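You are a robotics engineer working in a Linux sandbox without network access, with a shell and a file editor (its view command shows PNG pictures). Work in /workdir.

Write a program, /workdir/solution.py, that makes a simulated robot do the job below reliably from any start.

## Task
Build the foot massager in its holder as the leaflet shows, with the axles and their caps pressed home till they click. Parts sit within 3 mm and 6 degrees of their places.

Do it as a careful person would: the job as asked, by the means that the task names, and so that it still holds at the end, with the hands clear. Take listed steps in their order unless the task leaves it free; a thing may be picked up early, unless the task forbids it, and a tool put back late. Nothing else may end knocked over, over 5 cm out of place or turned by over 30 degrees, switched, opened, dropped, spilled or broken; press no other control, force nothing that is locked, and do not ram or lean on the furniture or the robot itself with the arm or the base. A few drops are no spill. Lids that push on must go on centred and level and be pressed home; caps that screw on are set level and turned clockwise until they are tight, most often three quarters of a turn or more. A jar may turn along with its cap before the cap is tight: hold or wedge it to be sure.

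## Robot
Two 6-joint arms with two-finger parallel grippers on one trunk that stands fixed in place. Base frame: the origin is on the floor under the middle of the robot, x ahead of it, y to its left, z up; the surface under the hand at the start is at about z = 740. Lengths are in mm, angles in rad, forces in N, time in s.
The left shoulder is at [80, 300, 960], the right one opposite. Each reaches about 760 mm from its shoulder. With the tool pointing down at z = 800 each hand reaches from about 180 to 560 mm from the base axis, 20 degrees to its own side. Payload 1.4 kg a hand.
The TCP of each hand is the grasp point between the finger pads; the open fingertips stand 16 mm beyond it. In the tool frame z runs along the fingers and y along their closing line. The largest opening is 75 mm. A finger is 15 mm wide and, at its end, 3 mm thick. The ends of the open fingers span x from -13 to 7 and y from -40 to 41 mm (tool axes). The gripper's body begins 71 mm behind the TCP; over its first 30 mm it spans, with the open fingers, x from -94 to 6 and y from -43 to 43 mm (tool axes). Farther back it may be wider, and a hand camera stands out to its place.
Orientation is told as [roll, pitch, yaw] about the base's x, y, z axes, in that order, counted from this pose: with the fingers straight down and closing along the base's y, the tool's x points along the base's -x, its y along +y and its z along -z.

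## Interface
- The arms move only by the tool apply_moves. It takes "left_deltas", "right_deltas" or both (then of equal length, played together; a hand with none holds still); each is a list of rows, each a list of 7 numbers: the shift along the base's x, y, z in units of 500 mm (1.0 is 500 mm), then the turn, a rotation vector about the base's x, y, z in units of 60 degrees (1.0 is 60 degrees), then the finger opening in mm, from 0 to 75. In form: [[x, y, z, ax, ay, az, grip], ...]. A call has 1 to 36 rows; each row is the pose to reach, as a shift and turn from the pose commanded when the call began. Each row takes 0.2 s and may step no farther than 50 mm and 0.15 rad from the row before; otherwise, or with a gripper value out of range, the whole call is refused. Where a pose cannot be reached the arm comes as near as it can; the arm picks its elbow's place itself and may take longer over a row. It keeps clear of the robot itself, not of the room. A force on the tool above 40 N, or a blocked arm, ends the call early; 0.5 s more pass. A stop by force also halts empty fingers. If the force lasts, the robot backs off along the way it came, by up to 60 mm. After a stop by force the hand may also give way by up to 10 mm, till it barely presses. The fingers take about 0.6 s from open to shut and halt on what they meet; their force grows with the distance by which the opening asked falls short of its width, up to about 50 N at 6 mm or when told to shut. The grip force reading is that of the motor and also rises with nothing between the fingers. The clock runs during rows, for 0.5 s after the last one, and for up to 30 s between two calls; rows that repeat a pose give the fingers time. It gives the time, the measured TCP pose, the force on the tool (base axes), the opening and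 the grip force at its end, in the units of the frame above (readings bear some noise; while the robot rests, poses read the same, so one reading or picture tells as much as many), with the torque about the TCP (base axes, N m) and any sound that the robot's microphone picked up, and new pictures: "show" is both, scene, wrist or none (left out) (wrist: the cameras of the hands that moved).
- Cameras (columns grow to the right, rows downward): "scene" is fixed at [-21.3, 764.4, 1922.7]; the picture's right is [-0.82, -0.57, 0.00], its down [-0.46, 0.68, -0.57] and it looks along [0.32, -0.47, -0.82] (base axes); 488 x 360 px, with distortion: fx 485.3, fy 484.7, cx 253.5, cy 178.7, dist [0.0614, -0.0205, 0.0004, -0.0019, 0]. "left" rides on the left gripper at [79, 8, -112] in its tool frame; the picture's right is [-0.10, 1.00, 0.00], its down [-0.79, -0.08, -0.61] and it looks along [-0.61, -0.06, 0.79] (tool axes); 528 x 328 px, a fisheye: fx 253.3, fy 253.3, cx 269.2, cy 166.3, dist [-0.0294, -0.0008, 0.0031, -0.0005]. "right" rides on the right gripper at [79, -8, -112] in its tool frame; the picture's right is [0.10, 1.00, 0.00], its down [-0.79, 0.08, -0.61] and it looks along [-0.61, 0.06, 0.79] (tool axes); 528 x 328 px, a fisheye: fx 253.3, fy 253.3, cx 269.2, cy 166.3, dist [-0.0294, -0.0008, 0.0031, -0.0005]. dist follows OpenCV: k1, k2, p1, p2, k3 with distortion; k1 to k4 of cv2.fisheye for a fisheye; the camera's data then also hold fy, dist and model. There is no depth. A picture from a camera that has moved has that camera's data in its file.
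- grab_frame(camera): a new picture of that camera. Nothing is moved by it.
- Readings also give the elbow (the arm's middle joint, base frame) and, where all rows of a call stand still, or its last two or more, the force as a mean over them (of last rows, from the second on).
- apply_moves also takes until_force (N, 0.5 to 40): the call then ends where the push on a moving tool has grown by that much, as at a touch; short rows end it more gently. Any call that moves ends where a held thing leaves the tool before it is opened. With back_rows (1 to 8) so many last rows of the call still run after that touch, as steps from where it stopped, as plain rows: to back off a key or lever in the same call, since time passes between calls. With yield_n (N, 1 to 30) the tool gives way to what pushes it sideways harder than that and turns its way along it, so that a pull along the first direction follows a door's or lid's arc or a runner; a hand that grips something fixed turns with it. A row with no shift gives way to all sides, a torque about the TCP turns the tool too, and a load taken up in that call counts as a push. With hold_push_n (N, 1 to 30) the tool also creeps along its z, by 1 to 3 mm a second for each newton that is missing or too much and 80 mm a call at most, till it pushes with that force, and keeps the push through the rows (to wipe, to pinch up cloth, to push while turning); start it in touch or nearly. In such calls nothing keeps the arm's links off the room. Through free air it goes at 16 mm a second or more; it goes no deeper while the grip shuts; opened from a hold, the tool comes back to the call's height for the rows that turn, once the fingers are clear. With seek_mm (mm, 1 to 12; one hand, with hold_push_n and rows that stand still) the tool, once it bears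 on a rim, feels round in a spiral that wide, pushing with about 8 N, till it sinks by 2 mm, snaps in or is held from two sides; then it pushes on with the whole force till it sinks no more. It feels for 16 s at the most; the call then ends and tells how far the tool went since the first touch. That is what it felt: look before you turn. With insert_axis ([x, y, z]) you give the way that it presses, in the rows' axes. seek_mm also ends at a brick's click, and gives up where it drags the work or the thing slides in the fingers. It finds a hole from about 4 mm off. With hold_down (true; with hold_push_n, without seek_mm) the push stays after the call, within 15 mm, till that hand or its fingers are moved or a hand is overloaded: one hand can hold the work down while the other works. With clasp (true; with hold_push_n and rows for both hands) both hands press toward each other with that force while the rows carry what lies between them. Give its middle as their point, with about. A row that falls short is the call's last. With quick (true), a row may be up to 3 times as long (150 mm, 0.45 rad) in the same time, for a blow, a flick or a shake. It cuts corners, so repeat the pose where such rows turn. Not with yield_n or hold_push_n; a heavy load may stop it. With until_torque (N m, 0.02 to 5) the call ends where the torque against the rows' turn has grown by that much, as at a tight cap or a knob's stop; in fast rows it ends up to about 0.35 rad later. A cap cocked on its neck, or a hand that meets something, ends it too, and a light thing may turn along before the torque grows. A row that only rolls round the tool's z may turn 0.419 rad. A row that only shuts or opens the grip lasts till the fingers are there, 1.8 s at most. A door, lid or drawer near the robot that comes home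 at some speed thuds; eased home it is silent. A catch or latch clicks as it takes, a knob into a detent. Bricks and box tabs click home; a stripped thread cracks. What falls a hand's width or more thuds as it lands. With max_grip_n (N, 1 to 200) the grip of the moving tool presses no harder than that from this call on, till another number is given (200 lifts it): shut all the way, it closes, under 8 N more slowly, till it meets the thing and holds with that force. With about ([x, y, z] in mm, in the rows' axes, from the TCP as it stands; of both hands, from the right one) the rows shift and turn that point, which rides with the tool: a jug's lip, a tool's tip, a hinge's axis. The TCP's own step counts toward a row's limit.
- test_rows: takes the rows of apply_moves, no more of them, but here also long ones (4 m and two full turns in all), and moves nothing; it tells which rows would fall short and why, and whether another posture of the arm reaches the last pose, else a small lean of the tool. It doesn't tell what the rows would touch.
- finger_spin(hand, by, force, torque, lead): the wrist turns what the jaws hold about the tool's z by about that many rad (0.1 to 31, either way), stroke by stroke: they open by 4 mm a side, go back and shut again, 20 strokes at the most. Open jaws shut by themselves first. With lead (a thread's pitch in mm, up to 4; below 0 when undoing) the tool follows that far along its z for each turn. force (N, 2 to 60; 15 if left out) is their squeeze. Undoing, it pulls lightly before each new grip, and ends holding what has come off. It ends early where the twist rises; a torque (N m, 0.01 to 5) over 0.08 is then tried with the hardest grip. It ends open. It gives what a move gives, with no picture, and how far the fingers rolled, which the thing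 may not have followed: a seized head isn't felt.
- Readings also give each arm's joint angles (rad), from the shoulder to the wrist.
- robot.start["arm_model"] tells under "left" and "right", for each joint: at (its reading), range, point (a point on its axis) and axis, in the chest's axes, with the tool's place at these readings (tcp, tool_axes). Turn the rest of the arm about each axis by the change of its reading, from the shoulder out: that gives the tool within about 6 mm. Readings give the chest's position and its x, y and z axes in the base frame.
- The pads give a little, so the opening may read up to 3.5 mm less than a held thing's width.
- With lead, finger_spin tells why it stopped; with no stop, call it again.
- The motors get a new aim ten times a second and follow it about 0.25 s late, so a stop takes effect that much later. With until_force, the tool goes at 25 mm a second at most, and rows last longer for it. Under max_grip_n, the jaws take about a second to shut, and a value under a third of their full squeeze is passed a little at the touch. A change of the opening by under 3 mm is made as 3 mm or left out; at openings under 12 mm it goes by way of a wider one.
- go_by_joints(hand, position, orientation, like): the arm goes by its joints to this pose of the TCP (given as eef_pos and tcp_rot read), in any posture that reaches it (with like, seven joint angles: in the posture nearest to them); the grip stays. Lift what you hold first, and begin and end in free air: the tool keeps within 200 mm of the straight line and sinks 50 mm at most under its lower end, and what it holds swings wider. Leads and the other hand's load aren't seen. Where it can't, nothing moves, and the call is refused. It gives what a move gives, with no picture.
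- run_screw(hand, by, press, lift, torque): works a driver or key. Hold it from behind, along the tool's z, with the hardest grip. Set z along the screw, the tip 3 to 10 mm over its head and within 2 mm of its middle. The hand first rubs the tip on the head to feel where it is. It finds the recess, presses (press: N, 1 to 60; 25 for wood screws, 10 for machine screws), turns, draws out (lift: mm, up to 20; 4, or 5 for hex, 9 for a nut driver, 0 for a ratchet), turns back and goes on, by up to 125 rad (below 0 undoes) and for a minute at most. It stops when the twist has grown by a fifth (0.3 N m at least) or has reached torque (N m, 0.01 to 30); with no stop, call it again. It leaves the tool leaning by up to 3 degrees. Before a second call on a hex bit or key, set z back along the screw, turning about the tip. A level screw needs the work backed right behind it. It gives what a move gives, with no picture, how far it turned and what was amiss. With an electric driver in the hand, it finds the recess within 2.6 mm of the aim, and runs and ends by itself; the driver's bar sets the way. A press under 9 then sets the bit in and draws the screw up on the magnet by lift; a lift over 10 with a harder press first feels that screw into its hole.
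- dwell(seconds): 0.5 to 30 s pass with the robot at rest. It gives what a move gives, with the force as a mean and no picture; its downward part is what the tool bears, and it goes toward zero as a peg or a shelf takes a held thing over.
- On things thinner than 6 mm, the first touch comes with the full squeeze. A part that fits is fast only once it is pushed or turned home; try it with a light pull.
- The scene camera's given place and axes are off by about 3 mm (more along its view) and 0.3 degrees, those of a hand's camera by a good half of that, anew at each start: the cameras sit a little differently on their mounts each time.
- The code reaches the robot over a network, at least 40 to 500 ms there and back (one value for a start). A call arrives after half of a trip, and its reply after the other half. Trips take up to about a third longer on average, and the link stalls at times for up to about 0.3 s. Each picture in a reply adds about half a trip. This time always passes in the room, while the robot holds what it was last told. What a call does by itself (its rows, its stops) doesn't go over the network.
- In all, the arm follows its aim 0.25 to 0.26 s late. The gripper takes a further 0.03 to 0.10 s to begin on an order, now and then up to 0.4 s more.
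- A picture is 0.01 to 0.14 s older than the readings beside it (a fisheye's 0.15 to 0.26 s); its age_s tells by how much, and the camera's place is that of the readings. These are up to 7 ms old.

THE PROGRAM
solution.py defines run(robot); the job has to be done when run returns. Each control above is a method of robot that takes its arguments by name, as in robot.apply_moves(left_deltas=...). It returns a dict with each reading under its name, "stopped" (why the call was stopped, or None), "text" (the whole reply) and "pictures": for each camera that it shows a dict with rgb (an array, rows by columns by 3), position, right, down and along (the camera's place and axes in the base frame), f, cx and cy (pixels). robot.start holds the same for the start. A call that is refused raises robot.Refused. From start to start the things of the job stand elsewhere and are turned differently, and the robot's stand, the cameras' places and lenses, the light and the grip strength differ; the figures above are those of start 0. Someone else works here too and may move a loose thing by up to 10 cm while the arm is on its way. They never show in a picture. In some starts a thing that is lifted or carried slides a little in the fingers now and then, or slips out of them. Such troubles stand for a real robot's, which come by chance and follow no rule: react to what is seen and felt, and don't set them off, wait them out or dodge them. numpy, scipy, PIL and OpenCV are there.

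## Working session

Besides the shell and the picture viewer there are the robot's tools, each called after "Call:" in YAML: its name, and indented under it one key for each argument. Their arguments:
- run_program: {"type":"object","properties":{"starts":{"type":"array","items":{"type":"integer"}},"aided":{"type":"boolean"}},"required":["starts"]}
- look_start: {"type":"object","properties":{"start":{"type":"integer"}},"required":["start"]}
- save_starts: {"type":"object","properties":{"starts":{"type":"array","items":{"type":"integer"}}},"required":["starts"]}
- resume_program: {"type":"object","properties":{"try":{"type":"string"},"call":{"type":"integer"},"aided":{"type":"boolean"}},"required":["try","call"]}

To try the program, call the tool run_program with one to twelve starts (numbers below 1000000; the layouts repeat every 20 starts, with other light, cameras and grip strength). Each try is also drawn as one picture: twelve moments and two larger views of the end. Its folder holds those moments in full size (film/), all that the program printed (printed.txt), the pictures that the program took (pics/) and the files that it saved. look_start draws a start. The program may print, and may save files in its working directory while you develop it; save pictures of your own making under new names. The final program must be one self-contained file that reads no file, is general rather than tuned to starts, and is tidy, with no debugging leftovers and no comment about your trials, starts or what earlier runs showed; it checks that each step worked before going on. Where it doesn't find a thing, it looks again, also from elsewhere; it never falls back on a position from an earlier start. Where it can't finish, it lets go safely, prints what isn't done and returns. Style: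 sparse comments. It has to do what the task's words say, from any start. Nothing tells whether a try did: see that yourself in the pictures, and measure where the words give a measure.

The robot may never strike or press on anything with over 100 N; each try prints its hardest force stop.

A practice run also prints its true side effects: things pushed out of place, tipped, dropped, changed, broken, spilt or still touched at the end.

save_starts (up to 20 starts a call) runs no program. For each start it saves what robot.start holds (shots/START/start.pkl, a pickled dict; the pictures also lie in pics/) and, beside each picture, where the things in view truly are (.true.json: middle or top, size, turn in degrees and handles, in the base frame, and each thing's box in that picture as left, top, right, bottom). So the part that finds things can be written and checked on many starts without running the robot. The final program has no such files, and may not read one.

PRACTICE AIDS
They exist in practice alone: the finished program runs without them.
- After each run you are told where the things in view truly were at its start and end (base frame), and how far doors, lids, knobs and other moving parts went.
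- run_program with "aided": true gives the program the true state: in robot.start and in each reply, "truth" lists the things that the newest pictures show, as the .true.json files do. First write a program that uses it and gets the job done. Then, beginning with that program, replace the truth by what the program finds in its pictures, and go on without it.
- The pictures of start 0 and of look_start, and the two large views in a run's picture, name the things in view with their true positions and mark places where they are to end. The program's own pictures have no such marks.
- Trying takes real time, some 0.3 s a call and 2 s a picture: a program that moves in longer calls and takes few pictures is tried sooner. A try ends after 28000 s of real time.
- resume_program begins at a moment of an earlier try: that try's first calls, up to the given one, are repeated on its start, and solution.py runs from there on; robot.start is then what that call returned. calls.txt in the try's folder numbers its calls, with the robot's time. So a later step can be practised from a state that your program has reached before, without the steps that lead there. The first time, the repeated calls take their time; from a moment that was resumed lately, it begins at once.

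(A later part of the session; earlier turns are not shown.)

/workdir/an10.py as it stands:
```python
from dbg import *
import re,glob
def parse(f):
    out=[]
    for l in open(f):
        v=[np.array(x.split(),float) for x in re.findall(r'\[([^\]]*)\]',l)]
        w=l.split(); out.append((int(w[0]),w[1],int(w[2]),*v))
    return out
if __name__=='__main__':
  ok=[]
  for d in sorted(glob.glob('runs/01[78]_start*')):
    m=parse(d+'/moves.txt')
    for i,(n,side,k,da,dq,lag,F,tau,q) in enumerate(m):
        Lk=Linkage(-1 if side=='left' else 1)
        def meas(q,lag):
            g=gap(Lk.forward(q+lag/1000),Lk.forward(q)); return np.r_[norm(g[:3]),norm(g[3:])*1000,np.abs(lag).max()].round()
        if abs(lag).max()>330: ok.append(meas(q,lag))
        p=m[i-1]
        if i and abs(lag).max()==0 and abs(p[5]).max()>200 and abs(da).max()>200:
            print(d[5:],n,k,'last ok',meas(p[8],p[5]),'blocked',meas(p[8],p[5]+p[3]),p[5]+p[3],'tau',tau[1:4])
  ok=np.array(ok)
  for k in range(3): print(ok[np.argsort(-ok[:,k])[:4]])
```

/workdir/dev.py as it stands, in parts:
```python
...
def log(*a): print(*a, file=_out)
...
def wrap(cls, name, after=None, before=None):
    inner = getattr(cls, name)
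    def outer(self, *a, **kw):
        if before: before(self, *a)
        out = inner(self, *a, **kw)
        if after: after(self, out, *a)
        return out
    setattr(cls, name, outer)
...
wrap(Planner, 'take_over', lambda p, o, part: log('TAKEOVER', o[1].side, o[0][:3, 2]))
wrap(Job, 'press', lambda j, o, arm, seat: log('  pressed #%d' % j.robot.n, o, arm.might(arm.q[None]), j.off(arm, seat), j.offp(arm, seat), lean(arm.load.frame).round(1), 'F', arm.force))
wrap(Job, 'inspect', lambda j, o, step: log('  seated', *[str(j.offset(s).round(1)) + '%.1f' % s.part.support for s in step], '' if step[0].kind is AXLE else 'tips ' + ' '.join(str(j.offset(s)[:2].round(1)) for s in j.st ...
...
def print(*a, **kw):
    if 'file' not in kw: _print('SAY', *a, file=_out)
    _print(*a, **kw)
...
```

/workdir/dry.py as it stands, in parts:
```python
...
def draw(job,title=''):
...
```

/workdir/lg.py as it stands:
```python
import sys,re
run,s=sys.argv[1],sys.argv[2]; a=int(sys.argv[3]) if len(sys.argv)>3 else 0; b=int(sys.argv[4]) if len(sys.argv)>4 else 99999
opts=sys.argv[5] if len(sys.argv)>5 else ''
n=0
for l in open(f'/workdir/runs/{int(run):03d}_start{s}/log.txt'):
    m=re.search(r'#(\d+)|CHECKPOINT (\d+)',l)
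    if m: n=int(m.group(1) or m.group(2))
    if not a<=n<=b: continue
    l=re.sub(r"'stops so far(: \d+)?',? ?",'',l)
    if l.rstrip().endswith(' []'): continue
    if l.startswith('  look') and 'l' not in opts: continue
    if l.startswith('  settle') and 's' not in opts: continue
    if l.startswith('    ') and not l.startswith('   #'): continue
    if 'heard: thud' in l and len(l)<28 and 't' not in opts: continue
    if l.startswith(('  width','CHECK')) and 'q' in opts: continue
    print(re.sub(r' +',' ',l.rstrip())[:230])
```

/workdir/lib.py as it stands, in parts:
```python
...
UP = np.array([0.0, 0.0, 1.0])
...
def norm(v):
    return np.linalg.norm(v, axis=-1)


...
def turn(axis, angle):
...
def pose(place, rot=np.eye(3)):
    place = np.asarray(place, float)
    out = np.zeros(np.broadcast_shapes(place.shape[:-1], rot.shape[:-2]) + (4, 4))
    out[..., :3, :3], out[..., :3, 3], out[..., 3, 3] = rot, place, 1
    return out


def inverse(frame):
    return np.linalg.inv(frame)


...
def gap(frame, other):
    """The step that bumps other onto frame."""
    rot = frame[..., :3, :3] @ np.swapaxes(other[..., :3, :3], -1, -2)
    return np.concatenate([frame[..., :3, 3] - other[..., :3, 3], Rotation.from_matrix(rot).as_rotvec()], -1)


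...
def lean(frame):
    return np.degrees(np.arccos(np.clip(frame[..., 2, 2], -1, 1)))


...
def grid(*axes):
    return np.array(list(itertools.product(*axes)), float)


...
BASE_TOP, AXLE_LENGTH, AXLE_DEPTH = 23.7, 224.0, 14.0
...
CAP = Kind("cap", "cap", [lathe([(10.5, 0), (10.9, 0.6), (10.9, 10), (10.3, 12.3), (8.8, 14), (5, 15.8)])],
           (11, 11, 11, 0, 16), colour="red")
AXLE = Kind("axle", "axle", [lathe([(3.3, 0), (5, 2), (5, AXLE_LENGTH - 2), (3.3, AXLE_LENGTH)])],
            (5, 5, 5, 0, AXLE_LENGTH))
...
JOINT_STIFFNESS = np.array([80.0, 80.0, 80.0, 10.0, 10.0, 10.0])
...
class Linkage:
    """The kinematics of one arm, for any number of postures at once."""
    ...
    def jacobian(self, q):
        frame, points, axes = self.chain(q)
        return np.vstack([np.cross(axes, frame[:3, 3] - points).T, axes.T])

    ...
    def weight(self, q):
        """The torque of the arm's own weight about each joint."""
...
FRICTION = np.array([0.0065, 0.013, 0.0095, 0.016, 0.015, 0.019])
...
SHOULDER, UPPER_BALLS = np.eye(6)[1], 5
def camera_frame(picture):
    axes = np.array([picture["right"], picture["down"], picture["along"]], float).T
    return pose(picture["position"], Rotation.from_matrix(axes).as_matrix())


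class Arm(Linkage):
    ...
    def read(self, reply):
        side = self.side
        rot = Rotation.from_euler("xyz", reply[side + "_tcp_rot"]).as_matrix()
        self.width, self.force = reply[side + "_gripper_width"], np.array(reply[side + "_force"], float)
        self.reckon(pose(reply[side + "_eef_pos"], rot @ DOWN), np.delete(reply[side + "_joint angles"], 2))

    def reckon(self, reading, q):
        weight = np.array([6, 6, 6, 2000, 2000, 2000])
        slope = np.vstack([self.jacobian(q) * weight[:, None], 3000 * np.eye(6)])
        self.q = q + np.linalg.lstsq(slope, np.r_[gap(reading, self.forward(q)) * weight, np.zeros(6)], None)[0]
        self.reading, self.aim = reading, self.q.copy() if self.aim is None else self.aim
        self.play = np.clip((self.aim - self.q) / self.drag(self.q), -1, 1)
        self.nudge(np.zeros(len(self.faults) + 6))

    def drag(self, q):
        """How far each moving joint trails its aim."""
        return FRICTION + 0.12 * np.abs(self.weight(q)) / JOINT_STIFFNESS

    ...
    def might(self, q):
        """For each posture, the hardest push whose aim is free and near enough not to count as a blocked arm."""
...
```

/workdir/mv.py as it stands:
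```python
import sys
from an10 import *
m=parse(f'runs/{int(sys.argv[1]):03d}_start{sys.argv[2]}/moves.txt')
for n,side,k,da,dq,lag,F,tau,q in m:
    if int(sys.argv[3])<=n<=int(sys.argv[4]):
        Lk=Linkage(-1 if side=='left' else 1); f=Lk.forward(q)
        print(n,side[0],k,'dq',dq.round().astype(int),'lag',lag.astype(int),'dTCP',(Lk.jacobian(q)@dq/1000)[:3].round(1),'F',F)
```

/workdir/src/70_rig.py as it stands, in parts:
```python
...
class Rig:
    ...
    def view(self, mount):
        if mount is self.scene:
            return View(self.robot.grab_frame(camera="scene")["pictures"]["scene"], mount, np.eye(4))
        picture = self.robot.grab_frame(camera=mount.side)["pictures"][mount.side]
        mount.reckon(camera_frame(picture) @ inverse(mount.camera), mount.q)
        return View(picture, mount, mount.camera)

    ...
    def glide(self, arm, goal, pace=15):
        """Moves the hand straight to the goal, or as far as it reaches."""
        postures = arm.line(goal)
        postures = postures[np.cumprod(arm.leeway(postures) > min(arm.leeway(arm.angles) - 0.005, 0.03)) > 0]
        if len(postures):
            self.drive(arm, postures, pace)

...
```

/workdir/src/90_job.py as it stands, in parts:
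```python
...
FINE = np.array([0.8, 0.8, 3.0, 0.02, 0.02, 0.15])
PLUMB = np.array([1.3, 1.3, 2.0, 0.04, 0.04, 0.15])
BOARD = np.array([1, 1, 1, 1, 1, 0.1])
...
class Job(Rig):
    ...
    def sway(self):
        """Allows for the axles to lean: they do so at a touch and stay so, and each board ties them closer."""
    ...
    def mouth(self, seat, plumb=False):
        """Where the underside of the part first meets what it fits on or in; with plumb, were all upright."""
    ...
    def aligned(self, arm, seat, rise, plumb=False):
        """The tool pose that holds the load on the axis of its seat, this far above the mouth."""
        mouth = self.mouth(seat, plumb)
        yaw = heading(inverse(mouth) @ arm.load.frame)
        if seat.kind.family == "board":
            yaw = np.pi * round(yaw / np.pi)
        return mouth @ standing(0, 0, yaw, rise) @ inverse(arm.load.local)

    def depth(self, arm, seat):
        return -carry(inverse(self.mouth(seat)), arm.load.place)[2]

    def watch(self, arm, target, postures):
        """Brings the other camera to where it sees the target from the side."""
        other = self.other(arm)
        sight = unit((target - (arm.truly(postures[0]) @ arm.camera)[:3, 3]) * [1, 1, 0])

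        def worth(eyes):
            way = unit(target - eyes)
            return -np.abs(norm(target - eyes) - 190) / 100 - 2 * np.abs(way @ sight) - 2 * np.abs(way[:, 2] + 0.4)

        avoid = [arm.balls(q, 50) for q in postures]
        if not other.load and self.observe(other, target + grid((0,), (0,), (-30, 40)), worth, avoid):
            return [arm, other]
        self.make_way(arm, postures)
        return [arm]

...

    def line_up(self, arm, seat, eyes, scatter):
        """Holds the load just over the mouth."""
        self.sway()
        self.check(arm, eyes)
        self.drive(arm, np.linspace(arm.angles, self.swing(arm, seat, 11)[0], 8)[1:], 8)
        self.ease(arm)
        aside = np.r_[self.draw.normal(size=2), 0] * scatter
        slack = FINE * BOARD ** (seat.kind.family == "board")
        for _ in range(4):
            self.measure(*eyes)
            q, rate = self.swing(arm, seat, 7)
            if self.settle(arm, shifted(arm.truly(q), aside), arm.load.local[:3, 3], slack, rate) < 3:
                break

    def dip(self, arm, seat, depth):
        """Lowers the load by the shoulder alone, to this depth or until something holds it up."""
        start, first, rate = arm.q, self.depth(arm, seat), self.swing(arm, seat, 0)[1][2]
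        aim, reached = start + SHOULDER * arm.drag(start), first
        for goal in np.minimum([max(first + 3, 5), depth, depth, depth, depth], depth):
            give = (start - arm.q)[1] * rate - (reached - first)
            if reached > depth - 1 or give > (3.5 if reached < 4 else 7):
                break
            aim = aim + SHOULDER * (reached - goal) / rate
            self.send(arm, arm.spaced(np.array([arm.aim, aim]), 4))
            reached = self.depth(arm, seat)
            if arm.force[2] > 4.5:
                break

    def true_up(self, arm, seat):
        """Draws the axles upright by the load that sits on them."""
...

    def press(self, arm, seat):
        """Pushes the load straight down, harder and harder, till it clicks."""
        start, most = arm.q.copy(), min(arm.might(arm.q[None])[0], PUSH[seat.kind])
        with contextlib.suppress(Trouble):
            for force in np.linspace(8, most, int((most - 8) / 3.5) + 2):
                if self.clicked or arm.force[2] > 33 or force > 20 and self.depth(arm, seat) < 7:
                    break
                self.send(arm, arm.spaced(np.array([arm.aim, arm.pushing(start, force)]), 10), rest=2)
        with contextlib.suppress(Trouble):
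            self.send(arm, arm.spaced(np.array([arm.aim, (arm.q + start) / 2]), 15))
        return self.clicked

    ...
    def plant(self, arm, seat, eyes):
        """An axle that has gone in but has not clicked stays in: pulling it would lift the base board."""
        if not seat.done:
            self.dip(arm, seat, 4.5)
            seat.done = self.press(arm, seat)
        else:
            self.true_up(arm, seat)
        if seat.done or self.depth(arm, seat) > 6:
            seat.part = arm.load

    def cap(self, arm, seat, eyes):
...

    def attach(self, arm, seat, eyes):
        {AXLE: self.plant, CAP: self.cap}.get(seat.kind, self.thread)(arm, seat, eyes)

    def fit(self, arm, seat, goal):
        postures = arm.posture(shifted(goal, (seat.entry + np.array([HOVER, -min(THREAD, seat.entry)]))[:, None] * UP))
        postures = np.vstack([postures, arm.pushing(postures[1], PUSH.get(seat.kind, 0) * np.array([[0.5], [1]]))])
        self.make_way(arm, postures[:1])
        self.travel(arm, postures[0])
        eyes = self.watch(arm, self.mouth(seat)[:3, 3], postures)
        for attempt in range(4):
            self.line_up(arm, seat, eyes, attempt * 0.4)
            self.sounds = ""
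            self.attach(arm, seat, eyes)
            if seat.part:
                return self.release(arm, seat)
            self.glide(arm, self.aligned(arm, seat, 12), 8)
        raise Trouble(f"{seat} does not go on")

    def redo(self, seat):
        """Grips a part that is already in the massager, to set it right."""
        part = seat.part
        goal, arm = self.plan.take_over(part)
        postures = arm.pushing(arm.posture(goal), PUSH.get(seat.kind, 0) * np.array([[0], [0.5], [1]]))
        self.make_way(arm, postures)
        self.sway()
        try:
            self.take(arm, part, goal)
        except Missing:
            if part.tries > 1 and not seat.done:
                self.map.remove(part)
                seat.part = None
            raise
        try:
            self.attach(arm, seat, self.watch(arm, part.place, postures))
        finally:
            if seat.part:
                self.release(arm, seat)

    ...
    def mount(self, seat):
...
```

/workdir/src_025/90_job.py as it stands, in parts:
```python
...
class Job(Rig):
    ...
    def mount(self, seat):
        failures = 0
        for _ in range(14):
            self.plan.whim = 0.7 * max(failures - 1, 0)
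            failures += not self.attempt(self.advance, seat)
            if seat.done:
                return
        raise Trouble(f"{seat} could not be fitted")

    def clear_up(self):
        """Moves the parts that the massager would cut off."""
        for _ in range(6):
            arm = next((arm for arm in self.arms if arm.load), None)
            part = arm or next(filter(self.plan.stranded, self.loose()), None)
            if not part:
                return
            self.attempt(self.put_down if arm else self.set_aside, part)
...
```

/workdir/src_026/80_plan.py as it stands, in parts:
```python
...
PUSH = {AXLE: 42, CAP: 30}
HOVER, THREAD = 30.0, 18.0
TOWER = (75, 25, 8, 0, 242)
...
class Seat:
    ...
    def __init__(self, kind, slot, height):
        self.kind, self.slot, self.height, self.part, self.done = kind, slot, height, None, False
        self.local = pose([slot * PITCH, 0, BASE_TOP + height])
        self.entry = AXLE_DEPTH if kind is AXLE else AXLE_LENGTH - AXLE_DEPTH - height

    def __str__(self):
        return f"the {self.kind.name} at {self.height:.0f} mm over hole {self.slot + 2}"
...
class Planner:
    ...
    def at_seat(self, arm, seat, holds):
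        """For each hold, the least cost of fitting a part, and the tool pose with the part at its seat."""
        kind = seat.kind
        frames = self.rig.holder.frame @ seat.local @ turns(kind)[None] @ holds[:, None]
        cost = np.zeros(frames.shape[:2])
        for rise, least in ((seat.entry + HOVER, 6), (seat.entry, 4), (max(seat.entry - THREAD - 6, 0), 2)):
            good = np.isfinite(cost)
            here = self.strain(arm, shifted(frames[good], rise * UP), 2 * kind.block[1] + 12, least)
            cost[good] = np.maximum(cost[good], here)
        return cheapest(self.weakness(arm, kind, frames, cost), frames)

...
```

```bash
cd /workdir
python3 - <<'EOF'
import re
def sub(f, a, b):
    s = open(f).read(); assert s.count(a) == 1, (f, a, s.count(a)); open(f, 'w').write(s.replace(a, b))
sub('src/70_rig.py', '''        mount.reckon(camera_frame(picture) @ inverse(mount.camera), mount.q)
        return View''', '''        crept = camera_frame(picture) @ inverse(mount.camera)
        if norm(gap(crept, mount.reading) * np.repeat([1, 300], 3)) > 2:
            mount.reckon(crept, mount.q)
        return View''')
sub('src/80_plan.py', 'HOVER, THREAD = 30.0, 18.0', 'THREAD = 18.0')
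sub('src/80_plan.py', '''        self.entry = AXLE_DEPTH if kind is AXLE else AXLE_LENGTH - AXLE_DEPTH - height
''', '''        self.entry = AXLE_DEPTH if kind is AXLE else AXLE_LENGTH - AXLE_DEPTH - height
        self.hover, self.misses = 60.0 if kind is AXLE else 30.0, 0
''')
sub('src/80_plan.py', 'seat.entry + HOVER, 6', 'seat.entry + seat.hover, 6')
f = 'src/90_job.py'
sub(f, 'PLUMB = np.array([1.3, 1.3, 2.0, 0.04, 0.04, 0.15])', 'PLUMB = np.array([1.4, 1.4, 4.0, 0.1, 0.1, 0.2])')
sub(f, '''    def watch(self, arm, target, postures):
        """Brings the other camera to where it sees the target from the side."""
        other = self.other(arm)
''', '''    def watch(self, arm, seat, postures):
        """Brings the other camera to where it sees the mouth from the side."""
        other, target = self.other(arm), self.mouth(seat)[:3, 3]
''')
sub(f, 'grid((0,), (0,), (-30, 40))', 'grid((0,), (0,), (-30, seat.hover + 10))')
sub(f, 'self.watch(arm, self.mouth(seat)[:3, 3], postures)', 'self.watch(arm, seat, postures)')
sub(f, 'self.watch(arm, part.place, postures)', 'self.watch(arm, seat, postures)')
sub(f, '''    def line_up(self, arm, seat, eyes, scatter):
        """Holds the load just over the mouth."""''', '''    def line_up(self, arm, seat, eyes):
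        """Holds the load just over the mouth; after a miss, a little aside, each time another way."""''')
sub(f, 'aside = np.r_[self.draw.normal(size=2), 0] * scatter', 'aside = turn(2, 2.4 * seat.misses)[0] * min(0.6 * seat.misses, 1.6)')
sub(f, '''        aim, reached = start + SHOULDER * arm.drag(start), first
        for goal in np.minimum([max(first + 3, 5), depth, depth, depth, depth], depth):
            give = (start - arm.q)[1] * rate - (reached - first)
            if reached > depth - 1 or give > (3.5 if reached < 4 else 7):
                break
            aim = aim + SHOULDER * (reached - goal) / rate
''', '''        aim, reached = start + SHOULDER * arm.drag(start), first
        for stride in (max(4.5 - first, 3), *[3 if seat.kind in PUSH else 14] * 4):
            give = (start - arm.q)[1] * rate - (reached - first)
            if reached > depth - 1 or give > (3.5 if reached < 4 or seat.kind is AXLE else 7):
                break
            aim = aim - SHOULDER * min(stride, depth - reached) / rate
''')
sub(f, '''    def press(self, arm, seat):
        """Pushes the load straight down, harder and harder, till it clicks."""
        start, most = arm.q.copy(), min(arm.might(arm.q[None])[0], PUSH[seat.kind])
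        with contextlib.suppress(Trouble):
            for force in np.linspace(8, most, int((most - 8) / 3.5) + 2):
                if self.clicked or arm.force[2] > 33 or force > 20 and self.depth(arm, seat) < 7:
                    break
''', '''    def press(self, arm, least, most):
        """Pushes the load straight down, harder and harder, till it clicks."""
        start = arm.q.copy()
        least, most = np.minimum([least, most], arm.might(arm.q[None])[0])
        with contextlib.suppress(Trouble):
            for force in np.linspace(least, most, int((most - least) / 3.5) + 2):
                if self.clicked or arm.force[2] > 33:
                    break
''')
sub(f, '''        if not seat.done:
            self.dip(arm, seat, 4.5)
            seat.done = self.press(arm, seat)
        else:
            self.true_up(arm, seat)
        if seat.done or self.depth(arm, seat) > 6:
            seat.part = arm.load
''', '''        if seat.done:
            return self.true_up(arm, seat)
        if not seat.part:
            self.dip(arm, seat, 12)
            touch = self.depth(arm, seat)
            if touch > 10 or not self.press(arm, 8, 18) and self.depth(arm, seat) < touch + 2:
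                arm.load.local = arm.load.local @ pose((touch - 1) * UP)
                return
        seat.part = arm.load
        seat.done = self.clicked or self.press(arm, 18, PUSH[AXLE])
''')
sub(f, 'self.press(arm, seat)\n                self.sway()', 'self.press(arm, 8, PUSH[CAP])\n                self.sway()')
sub(f, 'np.array([HOVER, -min(THREAD, seat.entry)])', 'np.array([seat.hover, -min(THREAD, seat.entry)])')
sub(f, '''        for attempt in range(4):
            self.line_up(arm, seat, eyes, attempt * 0.4)
            self.sounds = ""
''', '''        for _ in range(4):
            self.line_up(arm, seat, eyes)
''')
sub(f, '''            self.glide(arm, self.aligned(arm, seat, 12), 8)
''', '''            seat.misses += 1
            self.glide(arm, self.aligned(arm, seat, seat.hover - 15), 8)
''')
sub(f, '''    def attach(self, arm, seat, eyes):
''', '''    def attach(self, arm, seat, eyes):
        self.sounds = ""
''')
sub('dev.py', "wrap(Job, 'press', lambda j, o, arm, seat: log('  pressed #%d' % j.robot.n, o, arm.might(arm.q[None]), j.off(arm, seat), j.offp(arm, seat), lean(arm.load.frame).round(1), 'F', arm.force))",
 "wrap(Job, 'attach', before=lambda j, arm, seat, eyes: setattr(Job, 'seat', seat))\nwrap(Job, 'press', lambda j, o, arm, *a: log('  pressed #%d' % j.robot.n, o, arm.might(arm.q[None]), j.off(arm, j.seat), j.offp(arm, j.seat), lean(arm.load.frame).round(1), 'F', arm.force))")
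EOF
python3 lg.py 26 33 0 2000 q | grep -B6 -A3 "Trying" | cut -c1-200; python3 lg.py 26 28 0 2000 q | grep -B4 -A2 "Trying" | cut -c1-200
```

```text
 registered left [1.5 2. 0.8] [0.1 0.2 0.4]
 registered right [-0.3 -2.6 0.4] [-0.1 -0.4 -0.4]
 registered thing [-2.2 -0. 2.6] [-0.3 -4.2 -1.5]
 registered left [-2.4 2.4 2. ] [0.1 0.4 0.2]
 dipped #505 [ -2.5 -1.5 -18.2] [-0.2 -0.8] F [-5.1 4.3 1.4]
 trued #507 2 [-0.1 -0.3] F [ 0.6 -0.5 0.7]
SAY Trying again: the left arm was held back.
PLAN #512 the knobbed roller at 140 mm over hole 2 left [583. -81. 740.] [ 0.33 -0.75 -0.57]
 registered left [0.4 5.1 0.6] [0.4 0.5 0.5]
 registered thing [-0.8 0.2 0.9] [-1.3 0.5 -0.5]
 dipped #572 [ -0.7 -0. -17.6] [1.1 2. ] F [-3. 2.2 0.3]
 trued #573 1 [0.5 1.2] F [ 1.2 -1. 1.3]
SAY Trying again: the left arm was held back.
PLAN #580 the ribbed roller at 140 mm over hole 1 left [594. 238. 740.] [ 0.69 0.16 -0.71]
 registered left [-4.2 -1.8 -1. ] [ 0.1 -0.2 -0.2]
 registered left [-5. 1.6 1.9] [ 0.2 -0.7 -0.3]
 trued #366 7 [-0.1 0.4] F [ 0. -0.5 -0.9]
 seated [-2.6 0.9 0.2]0.8 [-2. 0.7 -0. ]0.6 [-0.5 0.9 0.1]0.5 tips [-4.3 1.4] [-3. 1.4] [-1.4 2.3]
PLAN #373 the middle rail at 84 mm over hole 2 left [288. 28. 740.] [ 0.36 0.22 -0.91]
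 #376 ["left hand out of reach, approached as far as the arm can: row 2 (row 2: the arm would meet the robot's body; short by 9.0 mm and 0.0 rad)"]
SAY Trying again: the left arm was stopped (out of reach).
PLAN #379 the middle rail at 84 mm over hole 2 left [288. 28. 740.] [ 0.36 0.22 -0.91]
 registered left [-2.2 2. -0.8] [0.4 0. 0. ]
--
 dipped #579 [ -1.2 0.5 -17.4] [-0.8 -0.1] F [-3.2 -0.1 -1.2]
 trued #581 2 [0.4 0.4] F [ 0.7 -0.5 0.1]
PLAN #584 the ribbed roller at 140 mm over hole 1 right [267. 234. 740.] [ 0.24 0.67 -0.71]
 MAP #588 -rib[266. 233.]
SAY Trying again: the ribbed roller is not where it was.
 MAP #590 +rib[267. 234.]
PLAN #590 the ribbed roller at 140 mm over hole 1 right [267. 234. 740.] [ 0.24 0.73 -0.64]
```

```bash
cd /workdir && python3 mv.py 26 33 503 513 | cut -c1-170; python3 mv.py 26 33 572 580 | cut -c1-170;  python3 mv.py 26 33 373 384 | cut -c1-170; python3 lg.py 26 28 584 590 l | cut -c1-200; ls runs/026_start28/o58*; python3 lg.py 26 28 0 2000 q | grep -B5 -A1 "held back\|stopped" | cut -c1-200
```

```text
503 l 1 dq [ 1  0  0 -2  0  0] lag [-2 45 -3  3 -1  1] dTCP [-0.3 -0.7 -0.2] F [-2.   2.9  2.1]
504 l 1 dq [-2  2  0 -4 -2  0] lag [ 0 48 -3  7  0  1] dTCP [ 1.2  0.1 -0.7] F [-3.4  2.3  2.4]
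505 l 1 dq [ 0  6 -1 -7  0  0] lag [ 0 45 -3 14  0  1] dTCP [ 1.4 -1.  -2.3] F [-5.1  4.3  1.4]
506 l 5 dq [  3 -11  20 -17   1   2] lag [-3  1  0  1 -1  0] dTCP [-1.1 -1.   0.7] F [ 1.  -1.7  0.6]
507 l 5 dq [ -4   0   0   2 -13 -21] lag [-2  0  0  0 -7  1] dTCP [ 0.6  1.1 -0.1] F [ 0.6 -0.5  0.7]
508 l 1 dq [0 0 0 0 0 0] lag [-2  0  0  0 -7  1] dTCP [-0.2 -0.2 -0.1] F [0.4 0.  0.6]
509 l 5 dq [   2   97 -380  290    0   -2] lag [ -2  53 -76  60   1   1] dTCP [-9.9  7.7 45.8] F [-7.2  5.9 -4.1]
510 l 1 dq [ 0 -1 -1  6  0  0] lag [ 0  1  1 -6  0  0] dTCP [-1.   0.6 -0.1] F [-2.   2.6 -1.3]
511 r 6 dq [   0  -11 -141  162    0    0] lag [  1 -28 -22  24   0   2] dTCP [-3.3  0.6 37.2] F [ 1.3 -0.1 -2.5]
513 l 14 dq [-201  268  475 -829 -318 -208] lag [  6  35 -50 -18   0  11] dTCP [  33.8   79.3 -213.6] F [-6.6  4.5  1.2]
572 l 3 dq [ 0 18  0  2  0  0] lag [-1 27  2 -2  0  0] dTCP [ -0.   -0.1 -10.6] F [-3.   2.2  0.3]
573 l 5 dq [  1  -2   2  -5   0 -14] lag [-1  2 -2 -1  0 -1] dTCP [ 0.6 -0.6  1.1] F [ 1.2 -1.   1.3]
574 l 1 dq [-1  0  0  0  0  0] lag [ 0  2 -2 -1  0 -1] dTCP [ 0.3  0.4 -0.1] F [ 2.3 -1.9  1.3]
575 l 5 dq [   0   62 -323  265    0   -2] lag [  0  54 -69  55   0   1] dTCP [-8.2  7.7 49.2] F [-6.9  5.6 -4.3]
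576 l 1 dq [ 0 -5 35 -3  1  2] lag [  0   5 -35   3  -1  -2] dTCP [ -2.7   2.6 -10.5] F [ 4.4 -4.6  2.3]
577 l 5 dq [  -1   54 -156  106   -1   -2] lag [  1  54 -76  64   1   2] dTCP [-1.1  1.6 12.2] F [-5.8  5.5 -4.1]
578 l 1 dq [ 0  2 -7  6  0  0] lag [-1 -2  7 -5  0  0] dTCP [-0.4 -0.   0.3] F [0.3 0.1 0.2]
579 r 5 dq [  -2  -56 -120  185    0    0] lag [  3 -21 -20  18   1   1] dTCP [-5.3  0.4 39.5] F [-0.4  0.1 -3.5]
373 r 5 dq [ 1  0  0 -2 -3  0] lag [ -1 -15   0  -3  -3   0] dTCP [0.  1.  0.4] F [-2.1 -0.3 -1.5]
374 r 5 dq [  0 -14   3  -7   5   0] lag [ 0 -3 -3  3 -3  0] dTCP [ 1.  -0.6  4.7] F [ 2.8 -0.8  0.9]
375 r 1 dq [0 0 0 0 0 0] lag [ 0 -3 -3  3 -3  0] dTCP [-0. -0. -0.] F [1.9 0.  0.8]
376 r 4 dq [  -1   33 -230  204    0    0] lag [  1  32 -25  18   0   0] dTCP [-6.1 -1.7 43. ] F [-7.8  0.5 -3.9]
377 l 19 dq [-1198  -367  -166   752    71 -1600] lag [ -9 -21 -23  29  15 -21] dTCP [-340.   288.7  122.2] F [ 1.  -0.8 -3.2]
378 r 13 dq [  351  -695  1786 -2173   772  1527] lag [  8  27  18 -50  24  20] dTCP [-248.7  -57.    41.7] F [ 0.2 -1.2  3.4]
379 r 1 dq [ -1   0   0 -14  -1   2] lag [ 1  0  0 14  1 -2] dTCP [1.6 0.5 2.9] F [ 1.   0.4 -0.9]
382 r 26 dq [ -482  1146 -1776  1414  -675 -1083] lag [ -7  21 -23 -22 -20 -13] dTCP [  68.6 -195.7 -120.2] F [-8.8  1.  -0.1]
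384 r 5 dq [  -7   88   35 -131   -5   17] lag [ -6  20  33 -34 -20  18] dTCP [  0.3  -2.7 -50.1] F [0.9 0.6 1.9]
 look #584 scene moved [0. 0. 0.] 0.00deg sup 89990000000000000094388 0.3s
PLAN #584 the ribbed roller at 140 mm over hole 1 right [267. 234. 740.] [ 0.24 0.67 -0.71]
 look #586 right moved [-0.6 0.4 0.9] 0.22deg sup 899001070006802 0.3s
 look #588 right moved [0.1 0.3 1.1] 0.15deg sup 437003000004203 0.3s
 MAP #588 -rib[266. 233.]
SAY Trying again: the ribbed roller is not where it was.
CHECKPOINT 589 clock 976.8 wall 1240 cpu 97
 look #590 scene moved [0. 0. 0.] 0.00deg sup 8999000000000000004388 0.3s
 MAP #590 +rib[267. 234.]
PLAN #590 the ribbed roller at 140 mm over hole 1 right [267. 234. 740.] [ 0.24 0.73 -0.64]
 registered right [-0.9 -0.1 -0.5] [0.1 0.6 0.7]
runs/026_start28/o584_scene.jpg
runs/026_start28/o586_right.jpg
runs/026_start28/o588_right.jpg
 dipped #359 [ -0.1 0.2 -19.4] [-1.4 0.9] F [-3.4 1.2 -0.3]
 trued #366 7 [-0.1 0.4] F [ 0. -0.5 -0.9]
 seated [-2.6 0.9 0.2]0.8 [-2. 0.7 -0. ]0.6 [-0.5 0.9 0.1]0.5 tips [-4.3 1.4] [-3. 1.4] [-1.4 2.3]
PLAN #373 the middle rail at 84 mm over hole 2 left [288. 28. 740.] [ 0.36 0.22 -0.91]
 #376 ["left hand out of reach, approached as far as the arm can: row 2 (row 2: the arm would meet the robot's body; short by 9.0 mm and 0.0 rad)"]
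SAY Trying again: the left arm was stopped (out of reach).
PLAN #379 the middle rail at 84 mm over hole 2 left [288. 28. 740.] [ 0.36 0.22 -0.91]
```

```bash
cd /workdir && grep -E "^(509|575|577) " runs/026_start33/moves.txt | sed 's/.* q /q /'; grep -E "^(377|378) " runs/026_start28/moves.txt | sed 's/.* q /q /';  python3 mv.py 26 28 373 380 | cut -c1-150; grep -E "^(373|374|375|376|377) " runs/026_start28/moves.txt | sed 's/daim.* q /q /'; python3 - <<'EOF'
from an10 import *
rows=[]
for d in sorted(glob.glob('runs/02[56]_start*')):
    for n,side,k,da,dq,lag,F,tau,q in parse(d+'/moves.txt'):
        if k>=4 and abs(dq).max()>120:
            a=Linkage(-1 if side=='left' else 1); drag=FRICTION+0.12*np.abs(a.weight(q))/JOINT_STIFFNESS
            ex=(np.abs(lag/1000)-2*drag).max()
            if ex>0.005: print(d[5:],n,side[0],q,lag.astype(int),round(ex,3),(a.jacobian(q)@lag/1000*[1,1,1,57,57,57]).round(1),F)
EOF
```

```text
q [ 0.73  0.83  0.57  0.98  1.4  -0.2 ]
q [ 0.74  0.85  0.63  0.79  1.22 -0.29]
q [ 0.74  0.9   0.51  0.89  1.22 -0.29]
q [0.92 0.41 1.91 0.73 1.99 1.4 ]
374 l 10 dq [  99  541 -579  830   62 1189] lag [ 10  24 -22  21  20  22] dTCP [-30.4 -16.2 -68.5] F [-1.8  3.9  0.1]
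376 l 4 dq [  2  15  18 -23   0   8] lag [0 0 0 0 0 0] dTCP [-2.7  2.5 -8.8] F [1.7 0.5 2. ]
378 l 6 dq [ -5 -80 -65 148   1  -4] lag [  1 -32 -15  18  -1  -1] dTCP [ 0.1  3.4 40.4] F [ 0.6  0.2 -3. ]
380 l 2 dq [   7   70   48 -113   -4   -9] lag [  4  17  12 -35 -18 -18] dTCP [ -4.1   0.1 -32.9] F [ 0.3 -1.2  1.6]
374 left 10 q [0.92 0.47 1.96 0.6  1.99 1.39]
376 left 4 q [0.92 0.49 1.97 0.58 1.99 1.4 ]
025_start20 759 l [-0.3   0.51  2.29  0.27  2.34  1.47] [  9  16  18 -43 -21  -1] 0.009 [ 1.1 -5.8 -8.4 -1.  -0.8 -0.6] [-0.6  0.7  4.8]
025_start20 1442 r [ 0.49  0.85  0.78  0.97  1.35 -0.14] [ -3  34 -46  -8 -20 -24] 0.01 [ 8.5  5.2 -1.7  0.9 -1.1  1.6] [-7.8 -3.4 -1.6]
025_start20 3499 l [ 0.09  0.35  1.36  1.27  0.66 -1.35] [ -5   8  43 -29 -28 -27] 0.008 [ -0.2  -1.7 -11.2  -1.4   0.2  -0.9] [ 0.1 -1.   2.8]
025_start20 3504 l [ 0.1   0.32  1.49  1.14  0.66 -1.34] [ 12 -48  45 -37   0  16] 0.01 [-6.1 -4.1  5.9 -0.3 -1.5 -0.1] [6.3 1.5 1.2]
025_start20 3798 l [ 0.13  0.07  1.77  0.68  0.78 -0.73] [  8 -43  44 -38  17  21] 0.007 [-5.  -0.6  2.8  0.1 -1.3  0.8] [5.  2.  2.2]
025_start20 4196 l [ 0.13  0.03  1.92  0.5   0.77 -0.71] [ -1 -49  47 -35  -1  11] 0.01 [-6.4  0.8  5.  -0.5 -1.6  0.4] [5.  1.2 2. ]
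025_start26 525 l [0.89 0.78 0.74 1.25 1.54 1.4 ] [  1  37 -48  -3 -10  17] 0.013 [ 4.4 -9.  -2.4 -1.2  0.2  0.6] [-4.6  6.9 -2.9]
025_start27 130 r [ 0.25  1.14  0.85  1.03  0.43 -1.4 ] [ -5  41 -47  44 -23 -26] 0.012 [-0.6 -0.4 -5.9  1.   1.1  0.5] [-10.6  -0.2   0.7]
025_start27 542 r [ 0.33  0.73  1.04  0.66  0.49 -0.75] [  5   3   1 -55 -34  26] 0.006 [ 1.6  7.6  6.6  2.3 -0.9  1. ] [-8.2 -1.9 -3.1]
025_start27 605 r [ 0.3   0.35  1.36  0.37  1.1  -0.44] [  0  31 -44 -13 -23 -19] 0.006 [ 9.1  5.9  6.   0.4 -1.9  1.6] [-5.8 -1.6 -2.6]
025_start27 997 r [0.65 0.77 0.77 0.96 1.91 0.49] [  8 -52  44 -42  19  -9] 0.008 [-0.7  0.8 17.6  0.7 -2.8  0.2] [7.4 5.9 3. ]
025_start29 249 l [0.99 0.84 1.43 0.07 1.51 0.01] [ 10  40 -45  37 -11 -11] 0.009 [ -5.4  -4.8 -11.2   1.5   1.   -1.5] [-3.9  5.3  0.7]
025_start29 425 l [-0.66  0.18  2.4   0.44  0.8  -1.35] [ -3  17  21 -44 -21 -13] 0.008 [ 1.1 -2.  -5.8 -0.4 -1.4 -0.5] [ 2.2 -0.3  2.2]
025_start29 590 l [ 0.23 -0.55  2.35  0.92  1.14  1.68] [ 19 -12  19 -40 -15  38] 0.006 [ 0.8 -6.4  1.6 -1.8 -0.6  0.4] [2.9 1.5 2.4]
025_start29 906 r [ 0.31  0.61  1.13  0.89  1.12 -0.31] [  1  33 -43  -9 -23 -14] 0.007 [ 9.1  6.6  0.   1.2 -1.1  1.3] [-5.4 -1.4 -2. ]
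025_start29 1257 r [0.29 0.86 0.85 1.19 1.01 0.  ] [  2  37 -45 -11 -21  11] 0.01 [ 8.   6.9 -3.2  1.4 -0.3 -0.1] [-7.8 -1.5 -2.6]
025_start29 1261 l [0.79 0.58 1.05 1.31 2.32 1.37] [  7 -40  28 -43  18  -1] 0.005 [ 1.9 -2.5 12.2 -1.5 -2.9 -0.2] [ 3.9 -5.9  2.7]
025_start29 1385 r [ 0.29  0.89  0.66  1.36  1.01 -0.  ] [  0  50 -62  48   0  -1] 0.027 [-0.3 -0.1 -7.6 -0.6  1.9  0. ] [-8.2 -2.  -3.1]
026_start24 286 r [ 0.57  0.77  1.36  1.24  1.52 -0.15] [ -3  21 -20  46 -17 -19] 0.007 [-6.  -2.7  0.4 -0.4  2.9  0.7] [-4.4 -2.5 -0.7]
026_start24 292 r [ 0.28  0.78  1.4   1.12  0.4  -1.8 ] [  9 -10  13 -58  42 -18] 0.022 [ 6.2  1.2 -5.5 -1.1 -4.6  1.3] [ 5.1 -2.8  3.2]
026_start24 512 r [ 0.26  0.62  1.71  0.65  0.37 -1.4 ] [  2   7  24 -51  -3   3] 0.015 [ 0.3  1.3 -7.   0.4 -0.9  0.1] [ 0.7 -0.8  2.7]
026_start28 72 l [ 0.69  1.22  0.97 -0.39  1.61 -0.06] [ -8  42 -45  39 -21 -15] 0.008 [  2.4   1.9 -17.8   1.8   1.3  -0.9] [-8.5  6.   3.4]
026_start31 123 l [0.73 0.85 1.25 1.15 2.65 1.78] [-6 32 -1 44 27 29] 0.009 [-3.5 11.1 -9.5  3.1  1.   1. ] [0.4 0.5 1.3]
026_start32 475 r [ 0.32  0.72  0.69  1.24  1.18 -0.6 ] [  0  38 -43  30   0   0] 0.008 [ 1.3  0.4 -7.5 -0.4  1.4  0. ] [-7.7 -1.8 -4.1]
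026_start32 508 r [ 0.29  0.64  1.94  0.47  1.06 -1.32] [  9  28  14 -42   3  14] 0.007 [ -3.2   2.1 -12.1  -0.2   0.3  -0.2] [-0.5 -1.6  5.7]
026_start32 599 l [ 0.66  0.73  0.82  0.64  1.3  -0.16] [  0  38 -47  38  21  12] 0.01 [ 3.7  0.8 -9.8  1.3  1.4  1.4] [-7.2  5.3 -3.8]
026_start32 642 r [ 0.16  1.31  0.75  0.65  0.81 -0.96] [ -7  13  44 -49   0  20] 0.008 [ -3.9  -4.4 -17.8   0.1   1.3  -1.1] [-1.7 -0.2  1.2]
026_start32 849 r [ 0.76  0.62  2.09 -0.05  1.07 -0.7 ] [  9  27  21 -52  19  11] 0.006 [ -3.   -1.5 -12.3  -0.6  -0.4  -0.5] [-1.2 -3.9  7. ]
026_start33 283 l [0.99 0.4  1.06 1.39 2.2  1.4 ] [  4  32 -42  35  23  15] 0.007 [ 2.5 -0.4 -0.9  1.4 -0.4  0.8] [-2.   6.5 -4. ]
026_start33 509 l [ 0.73  0.83  0.57  0.98  1.4  -0.2 ] [ -2  53 -76  60   1   1] 0.04 [  0.6   1.2 -10.    1.4   1.6   0.2] [-7.2  5.9 -4.1]
026_start33 513 l [ 0.53  1.1   1.05  0.16  1.08 -0.41] [  6  35 -50 -18   0  11] 0.013 [ 7.2 -9.1  0.  -1.2 -1.2  0. ] [-6.6  4.5  1.2]
026_start33 575 l [ 0.74  0.85  0.63  0.79  1.22 -0.29] [  0  54 -69  55   0   1] 0.032 [  0.6  -0.6 -13.2   1.5   1.7   0. ] [-6.9  5.6 -4.3]
026_start33 577 l [ 0.74  0.9   0.51  0.89  1.22 -0.29] [  1  54 -76  64   1   2] 0.04 [ -1.3   0.4 -12.3   1.6   1.8   0.1] [-5.8  5.5 -4.1]
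026_start33 789 l [ 0.44  0.5   0.98  0.65  1.01 -1.27] [ -6  33 -44 -15 -19 -21] 0.007 [ 9.6 -3.9  4.7 -0.6 -2.  -1.1] [-7.2  1.5 -4. ]
```

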